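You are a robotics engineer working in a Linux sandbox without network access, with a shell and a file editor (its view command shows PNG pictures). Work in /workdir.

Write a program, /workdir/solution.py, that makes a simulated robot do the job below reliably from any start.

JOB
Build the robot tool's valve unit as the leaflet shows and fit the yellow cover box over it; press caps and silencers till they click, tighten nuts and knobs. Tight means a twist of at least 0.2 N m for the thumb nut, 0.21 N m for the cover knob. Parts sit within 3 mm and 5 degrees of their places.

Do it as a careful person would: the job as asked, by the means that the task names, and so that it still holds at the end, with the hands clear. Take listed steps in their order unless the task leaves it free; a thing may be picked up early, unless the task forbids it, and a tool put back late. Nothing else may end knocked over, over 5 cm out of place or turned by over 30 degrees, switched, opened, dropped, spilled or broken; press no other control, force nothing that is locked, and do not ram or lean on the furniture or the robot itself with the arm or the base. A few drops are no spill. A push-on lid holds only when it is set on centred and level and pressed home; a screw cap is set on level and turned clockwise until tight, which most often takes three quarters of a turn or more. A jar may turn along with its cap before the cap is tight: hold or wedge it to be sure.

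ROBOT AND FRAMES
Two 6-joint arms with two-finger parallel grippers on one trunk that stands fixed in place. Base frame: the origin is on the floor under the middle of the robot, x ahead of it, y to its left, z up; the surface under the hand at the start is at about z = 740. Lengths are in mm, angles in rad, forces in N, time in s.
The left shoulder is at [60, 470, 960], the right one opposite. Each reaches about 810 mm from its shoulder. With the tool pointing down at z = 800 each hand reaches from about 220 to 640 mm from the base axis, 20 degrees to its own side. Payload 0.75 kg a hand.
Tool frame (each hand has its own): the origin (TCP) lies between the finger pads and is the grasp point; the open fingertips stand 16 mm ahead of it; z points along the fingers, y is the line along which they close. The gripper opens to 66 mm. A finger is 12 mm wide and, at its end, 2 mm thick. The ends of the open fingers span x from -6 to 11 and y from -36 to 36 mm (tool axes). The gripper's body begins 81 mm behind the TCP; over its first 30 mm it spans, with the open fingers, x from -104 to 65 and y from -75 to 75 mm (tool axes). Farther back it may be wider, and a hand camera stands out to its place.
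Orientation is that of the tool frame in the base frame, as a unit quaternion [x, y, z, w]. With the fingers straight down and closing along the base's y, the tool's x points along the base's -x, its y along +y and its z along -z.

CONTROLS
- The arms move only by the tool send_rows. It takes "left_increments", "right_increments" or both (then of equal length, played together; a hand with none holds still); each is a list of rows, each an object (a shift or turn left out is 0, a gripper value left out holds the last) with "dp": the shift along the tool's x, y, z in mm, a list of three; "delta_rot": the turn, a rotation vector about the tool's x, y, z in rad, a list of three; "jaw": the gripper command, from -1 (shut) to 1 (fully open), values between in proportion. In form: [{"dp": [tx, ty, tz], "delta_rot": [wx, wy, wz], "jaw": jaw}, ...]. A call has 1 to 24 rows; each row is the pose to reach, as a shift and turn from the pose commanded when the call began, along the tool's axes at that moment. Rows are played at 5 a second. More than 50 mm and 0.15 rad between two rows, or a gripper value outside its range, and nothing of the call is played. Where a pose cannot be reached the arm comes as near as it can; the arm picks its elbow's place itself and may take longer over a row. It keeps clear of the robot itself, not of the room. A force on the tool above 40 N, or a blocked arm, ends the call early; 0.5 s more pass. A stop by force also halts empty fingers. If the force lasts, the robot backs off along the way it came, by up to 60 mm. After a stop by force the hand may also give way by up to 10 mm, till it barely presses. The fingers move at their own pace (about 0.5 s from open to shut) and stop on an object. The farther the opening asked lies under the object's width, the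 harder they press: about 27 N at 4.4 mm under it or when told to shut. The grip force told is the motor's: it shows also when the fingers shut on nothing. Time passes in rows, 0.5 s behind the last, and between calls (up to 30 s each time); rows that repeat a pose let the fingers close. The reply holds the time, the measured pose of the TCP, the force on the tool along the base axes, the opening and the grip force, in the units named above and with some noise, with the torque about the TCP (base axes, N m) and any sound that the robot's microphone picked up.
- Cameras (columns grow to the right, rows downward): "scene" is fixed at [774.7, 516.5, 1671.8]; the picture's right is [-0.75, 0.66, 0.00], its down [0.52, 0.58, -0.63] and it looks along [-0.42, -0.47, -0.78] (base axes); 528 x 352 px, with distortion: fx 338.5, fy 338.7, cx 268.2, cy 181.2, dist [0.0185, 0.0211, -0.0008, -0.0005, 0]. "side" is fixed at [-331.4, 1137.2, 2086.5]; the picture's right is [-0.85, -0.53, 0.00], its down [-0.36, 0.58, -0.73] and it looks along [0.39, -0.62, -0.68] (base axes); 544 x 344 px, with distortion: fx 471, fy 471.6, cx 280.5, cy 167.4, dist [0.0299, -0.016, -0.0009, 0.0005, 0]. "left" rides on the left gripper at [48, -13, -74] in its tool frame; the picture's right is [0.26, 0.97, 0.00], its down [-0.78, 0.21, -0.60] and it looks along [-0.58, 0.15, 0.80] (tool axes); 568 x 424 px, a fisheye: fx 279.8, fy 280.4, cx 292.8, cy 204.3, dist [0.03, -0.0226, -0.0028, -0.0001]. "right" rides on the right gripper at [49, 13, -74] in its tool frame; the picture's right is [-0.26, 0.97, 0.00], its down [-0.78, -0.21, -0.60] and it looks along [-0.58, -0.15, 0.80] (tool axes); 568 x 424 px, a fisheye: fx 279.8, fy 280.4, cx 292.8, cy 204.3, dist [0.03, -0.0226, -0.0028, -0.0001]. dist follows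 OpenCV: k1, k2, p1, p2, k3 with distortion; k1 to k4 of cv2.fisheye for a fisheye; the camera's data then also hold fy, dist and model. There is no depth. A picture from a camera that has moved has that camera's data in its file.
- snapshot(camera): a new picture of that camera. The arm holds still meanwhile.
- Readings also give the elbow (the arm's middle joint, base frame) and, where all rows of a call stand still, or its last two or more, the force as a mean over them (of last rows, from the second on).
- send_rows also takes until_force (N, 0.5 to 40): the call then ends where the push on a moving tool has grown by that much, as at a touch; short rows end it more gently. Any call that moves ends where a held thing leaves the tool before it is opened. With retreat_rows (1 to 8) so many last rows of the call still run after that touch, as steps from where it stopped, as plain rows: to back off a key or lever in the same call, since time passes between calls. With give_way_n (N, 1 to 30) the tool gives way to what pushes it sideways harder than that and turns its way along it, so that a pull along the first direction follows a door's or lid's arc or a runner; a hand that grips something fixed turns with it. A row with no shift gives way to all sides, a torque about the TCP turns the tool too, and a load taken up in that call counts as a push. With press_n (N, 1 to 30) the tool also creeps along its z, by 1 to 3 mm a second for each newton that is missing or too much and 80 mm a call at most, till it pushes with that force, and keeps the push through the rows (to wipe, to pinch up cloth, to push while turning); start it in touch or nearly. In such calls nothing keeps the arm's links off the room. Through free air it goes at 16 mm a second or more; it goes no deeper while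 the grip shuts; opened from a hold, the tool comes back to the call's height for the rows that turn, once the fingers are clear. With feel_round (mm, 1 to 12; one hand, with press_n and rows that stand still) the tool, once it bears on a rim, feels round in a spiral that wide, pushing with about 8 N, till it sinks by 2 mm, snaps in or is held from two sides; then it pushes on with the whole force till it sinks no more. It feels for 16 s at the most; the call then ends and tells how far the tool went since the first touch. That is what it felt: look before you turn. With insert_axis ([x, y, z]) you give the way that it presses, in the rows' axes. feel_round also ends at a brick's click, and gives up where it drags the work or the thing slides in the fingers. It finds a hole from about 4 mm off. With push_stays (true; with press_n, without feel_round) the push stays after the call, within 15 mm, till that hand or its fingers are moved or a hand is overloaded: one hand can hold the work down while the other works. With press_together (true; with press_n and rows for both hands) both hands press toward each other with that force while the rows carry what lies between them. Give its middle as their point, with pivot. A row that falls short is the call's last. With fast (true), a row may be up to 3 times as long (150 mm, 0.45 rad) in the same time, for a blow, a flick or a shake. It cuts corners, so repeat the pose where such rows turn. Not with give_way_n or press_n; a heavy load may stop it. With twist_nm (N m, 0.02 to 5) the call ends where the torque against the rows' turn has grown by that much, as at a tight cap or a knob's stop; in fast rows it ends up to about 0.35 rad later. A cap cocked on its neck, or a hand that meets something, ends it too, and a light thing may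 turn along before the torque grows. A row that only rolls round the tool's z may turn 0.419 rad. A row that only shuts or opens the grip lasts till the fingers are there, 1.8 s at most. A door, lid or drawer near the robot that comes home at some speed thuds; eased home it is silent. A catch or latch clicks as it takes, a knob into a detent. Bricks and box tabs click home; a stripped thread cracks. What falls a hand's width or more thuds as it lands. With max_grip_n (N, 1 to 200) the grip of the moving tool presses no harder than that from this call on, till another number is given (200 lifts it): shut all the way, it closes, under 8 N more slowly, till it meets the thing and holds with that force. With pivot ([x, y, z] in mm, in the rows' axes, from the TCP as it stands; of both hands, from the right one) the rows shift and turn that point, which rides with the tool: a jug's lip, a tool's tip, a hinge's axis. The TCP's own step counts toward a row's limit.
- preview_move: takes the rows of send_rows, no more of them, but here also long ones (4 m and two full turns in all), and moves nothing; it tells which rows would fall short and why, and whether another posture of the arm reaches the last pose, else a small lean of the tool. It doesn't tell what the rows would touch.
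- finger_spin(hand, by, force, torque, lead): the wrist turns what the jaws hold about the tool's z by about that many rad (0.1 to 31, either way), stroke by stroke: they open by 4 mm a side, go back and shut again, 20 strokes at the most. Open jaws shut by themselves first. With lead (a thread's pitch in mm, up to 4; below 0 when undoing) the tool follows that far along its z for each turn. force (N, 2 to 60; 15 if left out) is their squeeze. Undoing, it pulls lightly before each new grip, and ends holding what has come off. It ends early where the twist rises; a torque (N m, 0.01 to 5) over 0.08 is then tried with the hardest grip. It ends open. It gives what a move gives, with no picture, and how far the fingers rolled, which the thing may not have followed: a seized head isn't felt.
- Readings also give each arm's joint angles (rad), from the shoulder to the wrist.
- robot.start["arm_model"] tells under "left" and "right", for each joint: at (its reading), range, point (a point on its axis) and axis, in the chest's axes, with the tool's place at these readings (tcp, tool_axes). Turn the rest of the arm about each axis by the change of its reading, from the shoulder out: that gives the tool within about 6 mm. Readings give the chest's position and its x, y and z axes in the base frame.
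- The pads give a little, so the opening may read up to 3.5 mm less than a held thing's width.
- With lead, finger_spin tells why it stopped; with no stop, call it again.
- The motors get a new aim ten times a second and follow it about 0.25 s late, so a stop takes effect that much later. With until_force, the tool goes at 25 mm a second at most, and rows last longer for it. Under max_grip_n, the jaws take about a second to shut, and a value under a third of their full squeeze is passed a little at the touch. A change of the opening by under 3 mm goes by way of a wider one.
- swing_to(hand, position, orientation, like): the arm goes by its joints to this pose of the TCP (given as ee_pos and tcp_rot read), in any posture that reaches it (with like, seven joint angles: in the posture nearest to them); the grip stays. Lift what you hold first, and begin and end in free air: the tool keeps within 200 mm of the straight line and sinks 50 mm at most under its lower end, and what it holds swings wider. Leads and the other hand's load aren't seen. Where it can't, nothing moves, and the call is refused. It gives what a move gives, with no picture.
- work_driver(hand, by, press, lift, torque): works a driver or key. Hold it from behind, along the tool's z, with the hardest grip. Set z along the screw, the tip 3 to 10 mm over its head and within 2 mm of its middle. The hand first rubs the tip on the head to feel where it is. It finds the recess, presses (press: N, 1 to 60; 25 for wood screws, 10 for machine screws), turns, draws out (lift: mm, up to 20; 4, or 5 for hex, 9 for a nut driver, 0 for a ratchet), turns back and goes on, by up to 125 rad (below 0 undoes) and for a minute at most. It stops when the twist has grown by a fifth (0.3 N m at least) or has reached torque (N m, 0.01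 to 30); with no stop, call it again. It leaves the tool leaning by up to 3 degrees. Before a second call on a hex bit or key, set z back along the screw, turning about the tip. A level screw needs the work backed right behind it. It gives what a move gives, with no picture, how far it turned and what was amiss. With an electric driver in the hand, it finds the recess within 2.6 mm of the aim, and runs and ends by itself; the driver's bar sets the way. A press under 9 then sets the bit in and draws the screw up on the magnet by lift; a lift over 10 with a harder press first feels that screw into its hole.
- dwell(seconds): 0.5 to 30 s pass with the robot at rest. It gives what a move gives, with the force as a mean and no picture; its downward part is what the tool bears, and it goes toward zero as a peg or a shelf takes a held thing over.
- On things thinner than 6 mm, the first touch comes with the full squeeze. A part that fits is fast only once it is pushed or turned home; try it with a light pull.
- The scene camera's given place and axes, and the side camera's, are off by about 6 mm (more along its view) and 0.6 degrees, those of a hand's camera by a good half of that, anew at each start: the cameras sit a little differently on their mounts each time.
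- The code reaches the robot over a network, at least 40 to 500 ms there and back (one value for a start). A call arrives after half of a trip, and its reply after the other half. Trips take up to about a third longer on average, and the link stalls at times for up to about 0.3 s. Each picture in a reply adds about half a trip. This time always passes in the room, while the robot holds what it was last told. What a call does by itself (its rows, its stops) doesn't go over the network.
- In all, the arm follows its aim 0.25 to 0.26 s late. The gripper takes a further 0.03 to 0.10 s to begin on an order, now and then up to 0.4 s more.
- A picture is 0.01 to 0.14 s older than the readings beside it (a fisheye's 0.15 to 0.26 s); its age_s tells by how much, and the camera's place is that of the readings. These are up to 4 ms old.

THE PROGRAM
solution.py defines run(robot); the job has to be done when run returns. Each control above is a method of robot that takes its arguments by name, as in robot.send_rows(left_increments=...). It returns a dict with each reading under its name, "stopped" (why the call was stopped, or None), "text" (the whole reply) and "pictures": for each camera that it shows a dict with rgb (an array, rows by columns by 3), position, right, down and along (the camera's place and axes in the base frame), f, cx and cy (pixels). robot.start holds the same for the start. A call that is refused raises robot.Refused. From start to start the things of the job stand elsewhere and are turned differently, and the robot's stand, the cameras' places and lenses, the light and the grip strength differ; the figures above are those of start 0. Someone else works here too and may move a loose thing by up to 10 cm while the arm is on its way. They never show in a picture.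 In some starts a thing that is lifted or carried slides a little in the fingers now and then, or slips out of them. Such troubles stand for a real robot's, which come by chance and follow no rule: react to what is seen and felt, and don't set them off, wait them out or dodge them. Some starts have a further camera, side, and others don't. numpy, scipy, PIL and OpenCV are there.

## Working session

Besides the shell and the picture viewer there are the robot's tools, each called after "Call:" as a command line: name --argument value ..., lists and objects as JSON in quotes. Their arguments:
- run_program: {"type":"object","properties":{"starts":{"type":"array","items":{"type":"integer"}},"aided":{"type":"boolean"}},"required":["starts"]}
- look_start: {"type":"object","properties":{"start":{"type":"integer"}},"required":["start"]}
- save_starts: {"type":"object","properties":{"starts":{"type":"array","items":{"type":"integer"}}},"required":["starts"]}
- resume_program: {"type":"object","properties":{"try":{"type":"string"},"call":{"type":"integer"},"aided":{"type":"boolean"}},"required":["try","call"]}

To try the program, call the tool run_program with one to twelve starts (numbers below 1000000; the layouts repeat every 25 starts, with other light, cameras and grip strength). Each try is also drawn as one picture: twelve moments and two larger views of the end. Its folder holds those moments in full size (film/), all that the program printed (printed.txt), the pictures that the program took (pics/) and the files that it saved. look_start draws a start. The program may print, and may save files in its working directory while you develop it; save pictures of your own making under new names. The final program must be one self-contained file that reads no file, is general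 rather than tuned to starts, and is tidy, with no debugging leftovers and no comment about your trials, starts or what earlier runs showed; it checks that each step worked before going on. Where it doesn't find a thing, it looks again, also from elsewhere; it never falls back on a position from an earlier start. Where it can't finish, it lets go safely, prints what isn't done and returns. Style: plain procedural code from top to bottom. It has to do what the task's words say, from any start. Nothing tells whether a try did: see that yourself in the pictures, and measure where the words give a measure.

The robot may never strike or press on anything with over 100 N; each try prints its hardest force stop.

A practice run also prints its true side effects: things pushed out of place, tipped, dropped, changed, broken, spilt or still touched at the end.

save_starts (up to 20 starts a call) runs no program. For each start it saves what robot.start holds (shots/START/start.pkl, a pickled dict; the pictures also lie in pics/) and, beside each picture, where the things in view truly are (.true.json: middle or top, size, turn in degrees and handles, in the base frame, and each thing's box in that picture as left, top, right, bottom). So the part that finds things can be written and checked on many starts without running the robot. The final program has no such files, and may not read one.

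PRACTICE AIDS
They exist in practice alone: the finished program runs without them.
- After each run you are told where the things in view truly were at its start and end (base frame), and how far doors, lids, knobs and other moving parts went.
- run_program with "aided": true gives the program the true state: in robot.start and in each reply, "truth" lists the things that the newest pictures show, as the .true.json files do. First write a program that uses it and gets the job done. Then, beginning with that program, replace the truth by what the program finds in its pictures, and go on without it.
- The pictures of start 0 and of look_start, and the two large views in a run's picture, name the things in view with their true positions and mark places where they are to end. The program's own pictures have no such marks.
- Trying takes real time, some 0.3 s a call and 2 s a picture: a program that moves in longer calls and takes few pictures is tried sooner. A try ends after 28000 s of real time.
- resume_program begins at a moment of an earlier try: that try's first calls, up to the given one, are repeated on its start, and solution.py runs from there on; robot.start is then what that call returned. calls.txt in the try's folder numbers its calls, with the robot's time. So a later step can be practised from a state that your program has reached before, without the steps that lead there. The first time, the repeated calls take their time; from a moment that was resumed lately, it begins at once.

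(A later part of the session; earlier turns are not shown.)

```bash
cd /workdir; wc -l src/*.py; cat src/a_head.py src/b_things.py
```

```text
   95 src/a_head.py
   75 src/b_solids.py
  156 src/b_things.py
   27 src/c_colours.py
  229 src/d_vision.py
  237 src/e_arm.py
  247 src/f_plan.py
  105 src/g_survey.py
  204 src/h_find.py
  325 src/i_handle.py
   37 src/j_run.py
   60 src/z_dev.py
 1797 total
"""Builds the valve unit as the leaflet shows it and fits the cover over it.

Every part is modelled as a few convex solids. The hand cameras find parts, the
fixture and the part in the hand by fitting these models to the pictures, so each
move is made relative to what is seen. Lengths are in mm, angles in rad.
"""
import functools
import itertools

import cv2
import numpy as np
from scipy.spatial import ConvexHull
from scipy.spatial.transform import Rotation

cv2.setNumThreads(1)

TABLE_Z = 740.0
TABLE_SPAN = np.array([(-225.0, -635), (490, 635)])  # from the fixture
DEG = np.pi / 180
X, Y, Z = np.eye(3)


# ------------------------------------------------------------------ poses (4 x 4 matrices)

def pose(place=(0, 0, 0), turn=(0, 0, 0)):
    """A pose from a position and a rotation vector or matrix."""
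    turn = np.asarray(turn, float)
    frame = np.eye(4)
    frame[:3, :3] = turn if turn.ndim == 2 else cv2.Rodrigues(turn)[0]
    frame[:3, 3] = place
    return frame


def spin(axis, angle):
    return pose(turn=axis * angle)


def inverse(frame):
    return pose(-frame[:3, 3] @ frame[:3, :3], frame[:3, :3].T)


def carry(frame, points):
    return np.asarray(points, float) @ frame[:3, :3].T + frame[:3, 3]


def turn_of(frame):
    return Rotation.from_matrix(frame[:3, :3]).as_rotvec()


def shifted(frame, shift):
    return pose(frame[:3, 3] + shift, frame[:3, :3])


def turned(frame, turn, pivot):
    """The pose after a turn (rotation vector) about a point."""
    return pose(pivot, turn) @ pose(-np.asarray(pivot, float)) @ frame


def gaps(frames):
    """Shifts and small turns by which poses differ from no move."""
    skew = frames[..., :3, :3] - np.swapaxes(frames[..., :3, :3], -1, -2)
    return np.concatenate([frames[..., :3, 3], skew[..., [2, 0, 1], [1, 2, 0]] / 2], -1)


def length(vector):
    return float(np.linalg.norm(vector))


def unit(vectors):
    return vectors / (np.linalg.norm(vectors, axis=-1, keepdims=True) + 1e-12)


def wrap(angle):
    return (angle + np.pi) % (2 * np.pi) - np.pi


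def angle_between(one, other):
    return float(np.arccos(np.clip(unit(one) @ unit(other), -1, 1)))


def about(axis, angles):
    """Rotation matrices about the x (0), y (1) or z (2) axis."""
    one, two = (axis + 1) % 3, (axis + 2) % 3
    turns = np.zeros(np.shape(angles) + (3, 3))
    turns[..., axis, axis] = 1
    turns[..., one, one] = turns[..., two, two] = np.cos(angles)
    turns[..., two, one] = np.sin(angles)
    turns[..., one, two] = -turns[..., two, one]
    return turns


def tool_pose(place, yaw=0.0, tilt=0.0):
    """Fingers down, turned about the vertical, then tilted towards the way the camera faces."""
    return pose(place, about(2, yaw) @ about(1, -tilt) @ np.diag([-1.0, 1, -1]))


def fingers(width):
    """The two fingers in the tool frame, at an opening."""
    model = []
    for side in (1, -1):
        corners = [(-1.8, 0.3, 16), (8.2, 0.3, 16), (-1.8, 2.1, 16), (8.2, 2.1, 16),
                   (19.9, 4.4, -42), (19.9, 27, -42), (-27.4, 7.3, -57), (-27.4, 24, -57)]
        near, far = side * (width / 2 + 4), side * (width / 2 + 26)
        model += [solid([(x, side * (y + width / 2), z) for x, y, z in corners], BLACK, creased=False),
                  lathe([(12, near), (12, far)], BLACK, (20, 0, -53), -X * np.pi / 2, sides=10, edged=False),
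                  box((-29, 26), (near, far), (-85, -55), BLACK, edged=False)]
    return model


def fixture_model():
    """The base with the manifold, from the middle of its foot; the hoses are on the -x side."""
    model = [box((-102.1, 101.8), (-134.5, 134.5), (1, 11.3), NAVY),
             box((-53.8, 83.5), (-109.3, 109.3), (11.3, 28.4), METAL),
             box((-35.4, 66.1), (-86.7, 86.7), (28.4, DECK), BLUE)]
    for side in (1, -1):
        model += [hole(3.75, (x, side * y, DECK)) for x in (-16.6, 15.4) for y in (16, 48)]
        model += [hole(4.3, (50.3, side * 32, DECK)),
                  lathe([(2.9, DECK), (2.9, 91.4), (1.9, 92.4)], METAL, (-16.6, side * 76, 0), sides=10),
                  lathe([(3.8, 28.4), (3.8, 126.8), (2.8, 127.8)], METAL, (42.4, side * 95, 0), sides=10)]
        model += [lathe([(5.2, 11.3), (5.2, 13.6)], WHITE, (x, side * 126.4, 0), sides=10) for x in (-91.7, 92.9)]
    for y in (-24, 0, 24):
        model += [lathe([(3.7, -89), (3.7, -50)], RED, (0, y, 38.6), Y * np.pi / 2, sides=8),
                  lathe([(5, -50), (5, -35.4)], BRASS, (0, y, 38.6), Y * np.pi / 2, sides=6, edged=False)]
    return model


def block_model(paint):
    body = [box((-26.5, 26.5), (-10.65, 10.65), (8.7, 35.5), paint)]
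    return body + [lathe([(2, 0), (3, 1.5), (3, 8.7)], BRASS, (x, 0, 0), sides=10) for x in (-16, 16)]


def valve_model():
    return (block_model(METAL) + [box((-26.5, -20.9), (y - 0.04, y + 0.04), (12.6, 31.8), BLACK, mark=True) for y in (-10.65, 10.65)]
            + [box((-26.54, -26.46), (-10.65, 10.65), (12.6, 31.8), BLACK, mark=True), hole(4, (-26.8, 0, 22), BLUE, Y * np.pi / 2),
               lathe([(4.3, 35.5), (4.3, 66.7), (2.9, 68.1)], METAL, (STEM, 0, 0), sides=16)])


def knob_model():
    flanks = ((-17, 14), (-6, 15.2), (6, 15.2), (17, 14))
    rim = [(r * np.cos((lobe + a) * DEG), r * np.sin((lobe + a) * DEG), z)
           for lobe in range(0, 360, 72) for a, r in flanks for z in (5, 18)]
    return [solid(rim, BLACK), lathe([(7, 0), (7, 5)], BLACK, edged=False), hole(3.6, (0, 0, 18))]


def cover_model():
    model = [rounded((-74.6, 74.6), (-114.7, 114.7), (0, 108.4), 4, YELLOW),
             box((-74.65, -74.55), (-41.5, 41.5), (0, 39.5), OTHER, mark=True),
             box((-60.6, -43.3), (-39.7, 39.7), (108.38, 108.42), BLACK, mark=True),
             lathe([(5.45, -42), (5.45, 42)], BLACK, (0, 0, 142.5), X * np.pi / 2, sides=10)]
    for side in (1, -1):
        model += [hole(5.2, (29.9, side * 95, 108.4)), lathe([(5.45, 108.4), (5.45, 134.5)], BLACK, (0, side * 50, 0), sides=10)]
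    return model


DECK, STEM = 48.0, 13.2
FIXTURE = fixture_model()
RACK = ([box((-40.4, 40.4), (-131, 131), (0, 11.8), WHITE)] + [hole(4, (0, y, 11.8)) for y in (-70, -110)]
        + [hole(3.4, (x, y, 11.8)) for x in (-16, 16) for y in (-29.8, 14.3, 58.4, 102.5)])
BAR_REST = [box((-19, 19), (y - 6, y + 6), (-12, 0.5), METAL) for y in (-51, 51)] + [box((-9, 9), (-45, 45), (-12, -9), WHITE)]
LEAFLET = [solid([(x, y, z) for y in (-210, 210) for x, z in ((0, 0), (138, 283), (240, 0))], WHITE)]
UNEXPLORED = [box((-260, 520), (-700, 700), (0, 152), OTHER),
              solid([(x, y, z) for y in (-350, 310) for x, z in ((215, 0), (353, 290), (540, 290), (540, 0))], OTHER)]
UPPER_LIMB, LOWER_LIMB = [box((-55, 115), (-55, 55), (0, 350), OTHER)], [box((-55, 55), (-55, 55), (-40, 345), OTHER)]
WHOLE_HAND = [box((-50, 75), (-85, 85), (-240, 20), OTHER), box((-115, -50), (-45, 45), (-160, -90), OTHER)]
ROBOT_BASE = ([box((-200, 180), (-690, 690), (770, 830), BLACK)]
              + [lathe([(95, 830), (60, 1000)], BLACK, (60, y, 0), sides=8) for y in (-470, 470)])

PAD, SCREW_PAD = np.array([3.0, 0, 11]), np.array([0.0, 0, 11])
ALL_TURNS = np.array([spin(Z, k * 15 * DEG) for k in range(24)])
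TILTS = (0, 8, 16, 24, 30, 35, 40, 45, 50, 55, 60, 65, 75, 90, 105, 120)


def grips(points, width, yaws=(0,), cost=0.0, most=65, pad=PAD, roll=0, fits=True):
    """Ways to hold a part: the pads' middle on one of the points, the best first, at all tilts about the closing line.

    roll turns them about the part's x. A grip that fits will do for the seat; the others only move the part about.
    """
    tilts = sorted({sign * tilt for tilt in TILTS for sign in (1, -1) if tilt <= most})
    return [dict(tool=pose(point, X * roll * DEG) @ tool_pose((0, 0, 0), yaw * DEG, tilt * DEG) @ pose(-pad),
                 width=width, cost=cost + 0.5 * rank, fits=fits)
            for rank, point in enumerate(points) for yaw in yaws for tilt in tilts]


def askew_grips(height, width):
    """Grips with the closing line aslant, for a round part that no level grip gets at."""
    return [grip for roll in (-22, -12, 12, 22) for grip in grips([(0, 0, height)], width, cost=1, most=50, roll=roll, fits=False)]


def kind(name, model, alike, holds, seats, entry, fixing="set", falls=(), raised=0, weight=0, thread=None):
    """A kind of part.

    alike: how often it looks the same in a full turn. entry: how far above its seat it first touches.
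    falls: the turns, in degrees, by which it may have fallen over. raised: the height of its own stand.
    weight: in N, where it is enough to bend the arm. thread: how deep it screws down, and its pitch.
    """
    corners = np.concatenate([piece["corners"] for piece in model])
    rests = [pose(Z * raised)] * (raised > 0) + [np.eye(4)]
    for fall in falls:
        fallen = pose(turn=fall * DEG)
        rests.append(shifted(fallen, Z * (0.3 - carry(fallen, corners)[:, 2].min())))
    return dict(name=name, model=model, turns=np.array([spin(Z, k * 2 * np.pi / alike) for k in range(alike)]),
                round=alike > 2, grips=holds, seats=[pose(seat) for seat in seats], entry=entry, fixing=fixing,
                approach=1.1 * entry + 22, weight=weight, thread=thread,
                rests=rests, corners=corners, middle=(corners.min(0) + corners.max(0)) / 2,
                skin=skin(model, np.ptp(corners, axis=0).max() ** 0.7 / 3.6))


VALVE_TOP = DECK + 28
STEMS = [(STEM - 0.6, y) for y in (48, 16, -48)]
SILENCER = kind(
    "silencer",
    [lathe([(2.2, 0), (3.4, 2), (3.4, 10.5)], BRASS, sides=12), lathe([(8.85, 10.5), (8.85, 15.2)], BRASS),
     lathe([(7.7, 15.2), (6.9, 36), (5.9, 37)], ORANGE)],
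    24, grips([(0, 0, 24), (0, 0, 29)], 15, most=120) + grips([(0, 0, 18.5)], 37, (0, 180), 3, 0, roll=90, fits=False),
    [(50.3, y, DECK - 10) for y in (32, -32)], 10, "click", [95 * Y])
VALVE = kind(
    "valve", valve_model(),
    1, grips([(0, 0, 30), (-12, 0, 30), (12, 0, 30)], 22, (0, 180)) + grips([(0, 0, 27), (0, 0, 31)], 54, (90, 270), 0.2, 120)
    + grips([(STEM, 0, 54)], 8.6, range(0, 360, 30), 2, fits=False)
    + [grip for roll in (90, -90) for grip in grips([(-3, 0, 22)], 27, (0, 180), 1.5, roll=roll, fits=False)],
    [(-0.6, y, DECK - 8) for y in (48, 16, -48)], 8, falls=[90 * X, -90 * X, 70 * X, -70 * X])
BLOCK = kind(
    "blanking block", block_model(GREEN),
    2, grips([(0, 0, 30), (-12, 0, 30), (12, 0, 30)], 22) + grips([(0, 0, 27), (0, 0, 31)], 54, (90,), 0.2, 120),
    [(-0.6, -16, DECK - 8)], 8, falls=[90 * X])
BAR = kind(
    "clamp bar", [box((-8.85, 8.85), (-85.6, 85.6), (0.8, 8), BLACK)] + [hole(3.55, (0, y, 8)) for y in (-76, 76)],
    2, grips([(0, y, 7) for y in (0, -16, 16)], 18, (90,), most=45), [(-16.6, 0, VALVE_TOP)], 92.4 - VALVE_TOP, raised=12)
NUT = kind(
    "thumb nut",
    [lathe([(12.7, 4.6), (12.7, 14.2), (11.9, 15)], BRASS, sides=24), lathe([(6, 0), (6, 4.6)], BRASS, edged=False),
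     hole(2.9, (0, 0, 15))],
    24, grips([(0, 0, 9), (0, 0, 11)], 26, pad=SCREW_PAD) + askew_grips(11, 26),
    [(-16.6, y, VALVE_TOP + 8) for y in (76, -76)], 92.4 - VALVE_TOP - 8, "screw", thread=(5.5, 1.0))
COIL = kind(
    "coil",
    [lathe([(12.8, 0), (12.8, 24)], BLACK, sides=24), lathe([(12.9, 7.4), (12.9, 16)], MIRROR, sides=24), hole(4.65, (0, 0, 24))],
    24, grips([(0, 0, 15), (0, 0, 19)], 26, most=120) + grips([(0, 0, 12)], 24, (0, 180), 2, 0, roll=90, fits=False),
    [(x, y, VALVE_TOP) for x, y in STEMS], 32, falls=[90 * Y])
CAP = kind(
    "cap", [lathe([(8.55, 0), (8.55, 10.5), (6.4, 12)], RED)],
    24, grips([(0, 0, 8), (0, 0, 10)], 18), [(x, y, VALVE_TOP + 24) for x, y in STEMS], 8, "click")
COVER = kind(
    "cover", cover_model(),
    1, grips([(0, 0, 142.5)], 11, (90, 270), most=60, pad=np.array([2.0, 0, 3])), [(12.5, 0, 12)], 116, weight=5)
KNOB = kind(
    "knob", knob_model(),
    5, grips([(0, 0, 10.5), (0, 0, 13)], 29, pad=SCREW_PAD) + askew_grips(14, 29),
    [(42.4, y, 120.5) for y in (95, -95)], 7.3, "screw", thread=(7.5, 1.25))
STEPS = (SILENCER, VALVE, BLOCK, BAR, NUT, COIL, CAP, COVER, KNOB)
```

```bash
cd /workdir; cat src/e_arm.py
```

```text
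# ------------------------------------------------------------------ the arms' geometry and its calibration

HANDS, SIDE = ("left", "right"), dict(left=1, right=-1)
SHOULDER = dict(left=np.array([60.0, 470, 960]), right=np.array([60.0, -470, 960]))
UPPER_ARM, FOREARM, HAND_LENGTH = np.array([60.0, 0, 300]), 300.0, 199.7
JOINT_LOW = np.array([-2.6, -1.2, 0.36, -1.5, 0.12, -2.95])
JOINT_HIGH = np.array([2.6, 1.2217, 3.0, 1.5, 2.17, 2.95])

# What an arm's readings may be off by: six joints, the camera's shift and turn, the shoulder's shift and lean.
ERROR_SPREAD = np.array([1.0 * DEG] * 3 + [2.5 * DEG] * 3 + [2.0, 2.0, 3.0] + [0.35 * DEG] * 3 + [4.5, 2.5, 1.2] + [0.3 * DEG] * 2)


def other_hand(hand):
    return HANDS[hand == "left"]


def tool_at(hand, joints):
    """The tool's pose as the robot reads it at these joint angles."""
    upper = about(2, joints[..., 0]) @ about(1, joints[..., 1])
    fore = upper @ about(1, joints[..., 2])
    frames = np.zeros(joints.shape[:-1] + (4, 4))
    frames[..., :3, :3] = fore @ about(2, joints[..., 3]) @ about(1, joints[..., 4]) @ about(2, joints[..., 5])
    frames[..., :3, 3] = SHOULDER[hand] + upper @ UPPER_ARM + FOREARM * fore[..., 2] + HAND_LENGTH * frames[..., :3, 2]
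    frames[..., 3, 3] = 1
    return frames


def joints_at(hand, frames):
    """The joint angles for tool poses as read; too far away, the elbow comes out straight."""
    wrist = frames[..., :3, 3] - HAND_LENGTH * frames[..., :3, 2] - SHOULDER[hand]
    upper, crook = length(UPPER_ARM), np.arctan2(UPPER_ARM[0], UPPER_ARM[2])
    bend = np.arccos(np.clip(((wrist ** 2).sum(-1) - upper ** 2 - FOREARM ** 2) / (2 * upper * FOREARM), -1, 1))
    swing = np.arctan2(wrist[..., 1], wrist[..., 0])
    lean = (np.arctan2(np.hypot(wrist[..., 0], wrist[..., 1]), wrist[..., 2])
            - np.arctan2(FOREARM * np.sin(bend), upper + FOREARM * np.cos(bend)))
    rest = np.swapaxes(about(2, swing) @ about(1, lean + bend), -1, -2) @ frames[..., :3, :3]
    return np.stack([swing, lean - crook, bend + crook, np.arctan2(rest[..., 1, 2], rest[..., 0, 2]),
                     np.arccos(np.clip(rest[..., 2, 2], -1, 1)), np.arctan2(rest[..., 2, 1], -rest[..., 2, 0])], -1)


def stand_of(arm):
    shoulder, errors = SHOULDER[arm["hand"]], arm["errors"]
    return pose(shoulder + errors[12:15], (errors[15], errors[16], 0)) @ pose(-shoulder)


def mount_of(arm):
    return arm["mount"] @ pose(arm["errors"][6:9], arm["errors"][9:12])


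def tool_of(arm, joints=None):
    """Where the tool truly is, now or at these joint readings."""
    return stand_of(arm) @ tool_at(arm["hand"], (arm["joints"] if joints is None else joints) + arm["errors"][:6])


def joints_for(arm, frames):
    """The joint readings at which the tool truly has these poses."""
    return joints_at(arm["hand"], inverse(stand_of(arm)) @ np.asarray(frames)) - arm["errors"][:6]


def slack(arm, frames):
    """By how many rad tool poses keep off the nearest joint limit; below zero they are out of reach."""
    joints = joints_for(arm, frames)
    straightest = JOINT_LOW[2] - min(arm["errors"][2], 0)
    return np.minimum(np.minimum(joints - JOINT_LOW, JOINT_HIGH - joints).min(-1), joints[..., 2] - straightest)


def sighting(found, view, centre, floor):
    """What a fit says of the camera's pose, with its weight; centre is where the fit's leeway was set."""
    blur = np.diag(np.repeat(floor, 3) ** 2)
    return dict(joints=view["joints"], seen=inverse(view["pose"]) @ found["pose"] @ centre, centre=centre,
                weight=np.linalg.cholesky(np.linalg.inv(found["doubt"] + blur)))


def misfits(arm, place):
    """For each of an arm's sightings, how badly it agrees with the arm's errors and this place of the fixture."""
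    mount = mount_of(arm)
    rows = [gaps(inverse(sight["centre"]) @ mount @ sight["seen"]) @ sight["weight"] for sight in arm["finger_sights"]]
    if arm["sights"]:
        joints, seen, weight = (np.array([sight[key] for sight in arm["sights"]]) for key in ("joints", "seen", "weight"))
        fixture = pose((place[0], place[1], TABLE_Z), Z * place[2]) @ arm["sights"][0]["centre"]
        rows += list(np.einsum("ni,nij->nj", gaps(inverse(fixture) @ tool_of(arm, joints) @ mount @ seen), weight))
    return np.reshape(rows, (-1, 6))


def calibrate(job):
    """Finds both arms' errors and the fixture's place from all sightings."""
    size = len(ERROR_SPREAD)
    spread = np.concatenate([ERROR_SPREAD, ERROR_SPREAD, (40, 40, 0.12 * DEG)])
    expected = np.concatenate([np.zeros(2 * size), job["fixture_guess"][:2], [0]])
    values = np.concatenate([job["left"]["errors"], job["right"]["errors"], job["fixture"][:2, 3], turn_of(job["fixture"])[2:]])
    for tolerance in (1e3, 20, 5, 5):
        normal, pull = np.diag(spread ** -2.0), (values - expected) / spread ** 2
        for first, hand in zip((0, size), HANDS):
            own = np.r_[first:first + size, 2 * size:2 * size + 3]
            tried = np.array([misfits(dict(job[hand], errors=each[:size]), each[size:])
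                              for each in np.vstack([values[own], values[own] + np.diag(spread[own] / 1000)])])
            weight = np.repeat(1 / (1 + (tried[0] ** 2).sum(1) / tolerance ** 2), 6)
            slope = (tried[1:] - tried[0]).reshape(size + 3, -1) * 1000 / spread[own, None]
            normal[np.ix_(own, own)] += (slope * weight) @ slope.T
            pull[own] += slope @ (weight * tried[0].ravel())
        values = values - np.linalg.solve(normal, pull)
    job["left"]["errors"], job["right"]["errors"] = values[:size], values[size:2 * size]
    job["fixture"] = pose((values[-3], values[-2], TABLE_Z), Z * values[-1])


# ------------------------------------------------------------------ moving

OPEN = 66.0
STIFFNESS = np.array([250e3, 250e3, 250e3, 80e3, 80e3, 80e3])  # N mm per rad


class Slipped(Exception):
    """The part has left the fingers."""


def read_pose(reply, hand):
    return pose(reply[hand + "_ee_pos"], Rotation.from_quat(reply[hand + "_tcp_rot"]).as_matrix())


def camera_pose(picture):
    axes = np.array([picture["right"], picture["down"], picture["along"]]).T
    return pose(picture["position"], Rotation.from_matrix(axes).as_matrix())


def new_arm(start, hand):
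    read = read_pose(start, hand)
    return dict(hand=hand, joints=joints_at(hand, read), command=joints_at(hand, read), unsure=1.0,
                errors=np.zeros(len(ERROR_SPREAD)), mount=inverse(read) @ camera_pose(start["pictures"][hand]),
                sights=[], finger_sights=[], opening=OPEN, width=OPEN, held=None, table=None, parked=False)


def joint_play(joints):
    """How far the command has to lead each joint before its friction yields."""
    load = 0.55 * np.sin(joints[1] + 0.2) + 0.45 * np.sin(joints[1] + joints[2])
    return np.array([2.6, 3.5 + 11.5 * max(load, 0.2), 8.0, 3.3, 3.6, 3.2]) / 1000


def joint_give(arm, joints, push):
    """How far the command has to lead each joint for the tool to carry its load and push down with a force."""
    levers = (tool_at(arm["hand"], joints) - tool_at(arm["hand"], joints + 1e-4 * np.eye(6)))[:, 2, 3] / 1e-4
    return (push - (arm["held"]["kind"]["weight"] if arm["held"] else 0)) * levers / STIFFNESS


def send(job, arm, steps, **options):
    """Plays rows with one hand and notes where the arms have got to."""
    rows = [dict(dp=step[:3, 3].tolist(), delta_rot=turn_of(step).tolist(), jaw=2 * arm["opening"] / OPEN - 1) for step in steps]
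    reply = job["robot"].send_rows(**{arm["hand"] + "_increments": rows}, **options)
    for hand in HANDS:
        job[hand].update(joints=joints_at(hand, read_pose(reply, hand)), width=reply[hand + "_width"])
    trace_call(job, arm, reply, options, len(rows))  # DEV
    if reply["stopped"]:
        arm.update(command=arm["joints"], unsure=20.0)
    if arm["held"] and arm["opening"] == 0 and arm["width"] < arm["held"]["width"] - 4.5:
        raise Slipped
    return reply


def set_fingers(job, arm, opening):
    arm["opening"] = opening
    send(job, arm, [np.eye(4)])


def play(job, arm, path, opening=None, push=None, **options):
    """Sends the tool along true poses, leading each joint by its play so that it keeps to them.

    push: with how many N it bears down, at all poses or at each. Without it the tool is taken to end in
    free air, and where the joints come to rest there tells how far they sag under the command.
    """
    hand, start, goals = arm["hand"], arm["joints"], joints_for(arm, path)
    arm["opening"] = arm["opening"] if opening is None else opening
    arm["goal"] = path[-1]  # DEV
    last, side, commands = start + joint_give(arm, start, 0), np.zeros(6), [arm["command"]]
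    for joints, force in zip(goals, np.broadcast_to(0 if push is None else push, len(path))):
        bent = joints + joint_give(arm, joints, force)
        side, last = np.clip(side + (bent - last) / 0.001, -1, 1), bent
        aim = bent + side * joint_play(joints)
        step = inverse(tool_at(hand, commands[-1])) @ tool_at(hand, aim)
        count = int(max(length(step[:3, 3]) / 45, length(turn_of(step)) / (0.4 if options.get("fast") else 0.135))) + 1
        commands += list(np.linspace(commands[-1], aim, count + 1)[1:])
    text = ""
    for first in range(0, len(commands) - 1, 24):
        some = np.array(commands[first:first + 25])
        arm["command"] = some[-1]
        reply = send(job, arm, inverse(tool_at(hand, some[0])) @ tool_at(hand, some[1:]), **options)
        text += reply["text"]
        if reply["stopped"]:
            return dict(reply, text=text)
    arm["unsure"] += 0.12 + (length(goals[-1] - start) / 0.2) ** 2
    if push is None:
        arm["unsure"] /= 1 + arm["unsure"]
        arm["command"] = arm["command"] - arm["unsure"] * np.clip(goals[-1] - arm["joints"], -0.06, 0.06) * (abs(side) > 0.9)
    return dict(reply, text=text)


def between(arm, start, goal, pace=32.0):
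    """Poses on the way to a goal, with all joints turning evenly."""
    ends = joints_for(arm, [start, goal])
    fine = tool_of(arm, np.linspace(*ends, 21))
    steps = gaps(np.linalg.inv(fine[:-1]) @ fine[1:]).reshape(-1, 2, 3)
    count = int(20 * (np.linalg.norm(steps, axis=2) / (pace, 0.11)).max()) + 1
    return list(tool_of(arm, np.linspace(*ends, count + 1)[1:]))


def straight(start, goal, pace):
    """Poses on the straight line to a goal nearby."""
    shift, turn = goal[:3, 3] - start[:3, 3], turn_of(goal @ inverse(start))
    count = int(max(length(shift) / pace, length(turn) / 0.08)) + 1
    return [shifted(turned(start, share * turn, start[:3, 3]), share * shift) for share in np.arange(1, count + 1) / count]


def within_reach(arm, frame, margin=0.04):
    """The pose drawn in or pushed out as far as it takes to be reached."""
    out = unit((frame[:3, 3] - SHOULDER[arm["hand"]]) * (1, 1, 0))
    shifts = sorted(range(-200, 120, 8), key=abs)
    frames = np.array([shifted(frame, out * shift) for shift in shifts])
    return frames[np.argmax(np.minimum(slack(arm, frames), margin))]


def table_span(job):
    return np.maximum(job["fixture"][:2, 3] + TABLE_SPAN, (185, -np.inf))


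def look(job, arm):
    """A new picture of a hand's camera, placed by the calibration."""
    picture = job["robot"].snapshot(camera=arm["hand"])["pictures"][arm["hand"]]
    arm["joints"] = joints_at(arm["hand"], camera_pose(picture) @ inverse(arm["mount"]))
    view = make_view(picture, tool_of(arm) @ mount_of(arm), table_span(job), arm["table"])
    view.update(joints=arm["joints"], hand=arm["hand"], width=arm["width"], other_joints=job[other_hand(arm["hand"])]["joints"])
    arm["table"] = view["table"]
    trace_picture(job, arm, picture, view)  # DEV
    return view


def own_fingers(job, view):
    return fingers(round(view["width"])), view["pose"] @ inverse(mount_of(job[view["hand"]]))
```

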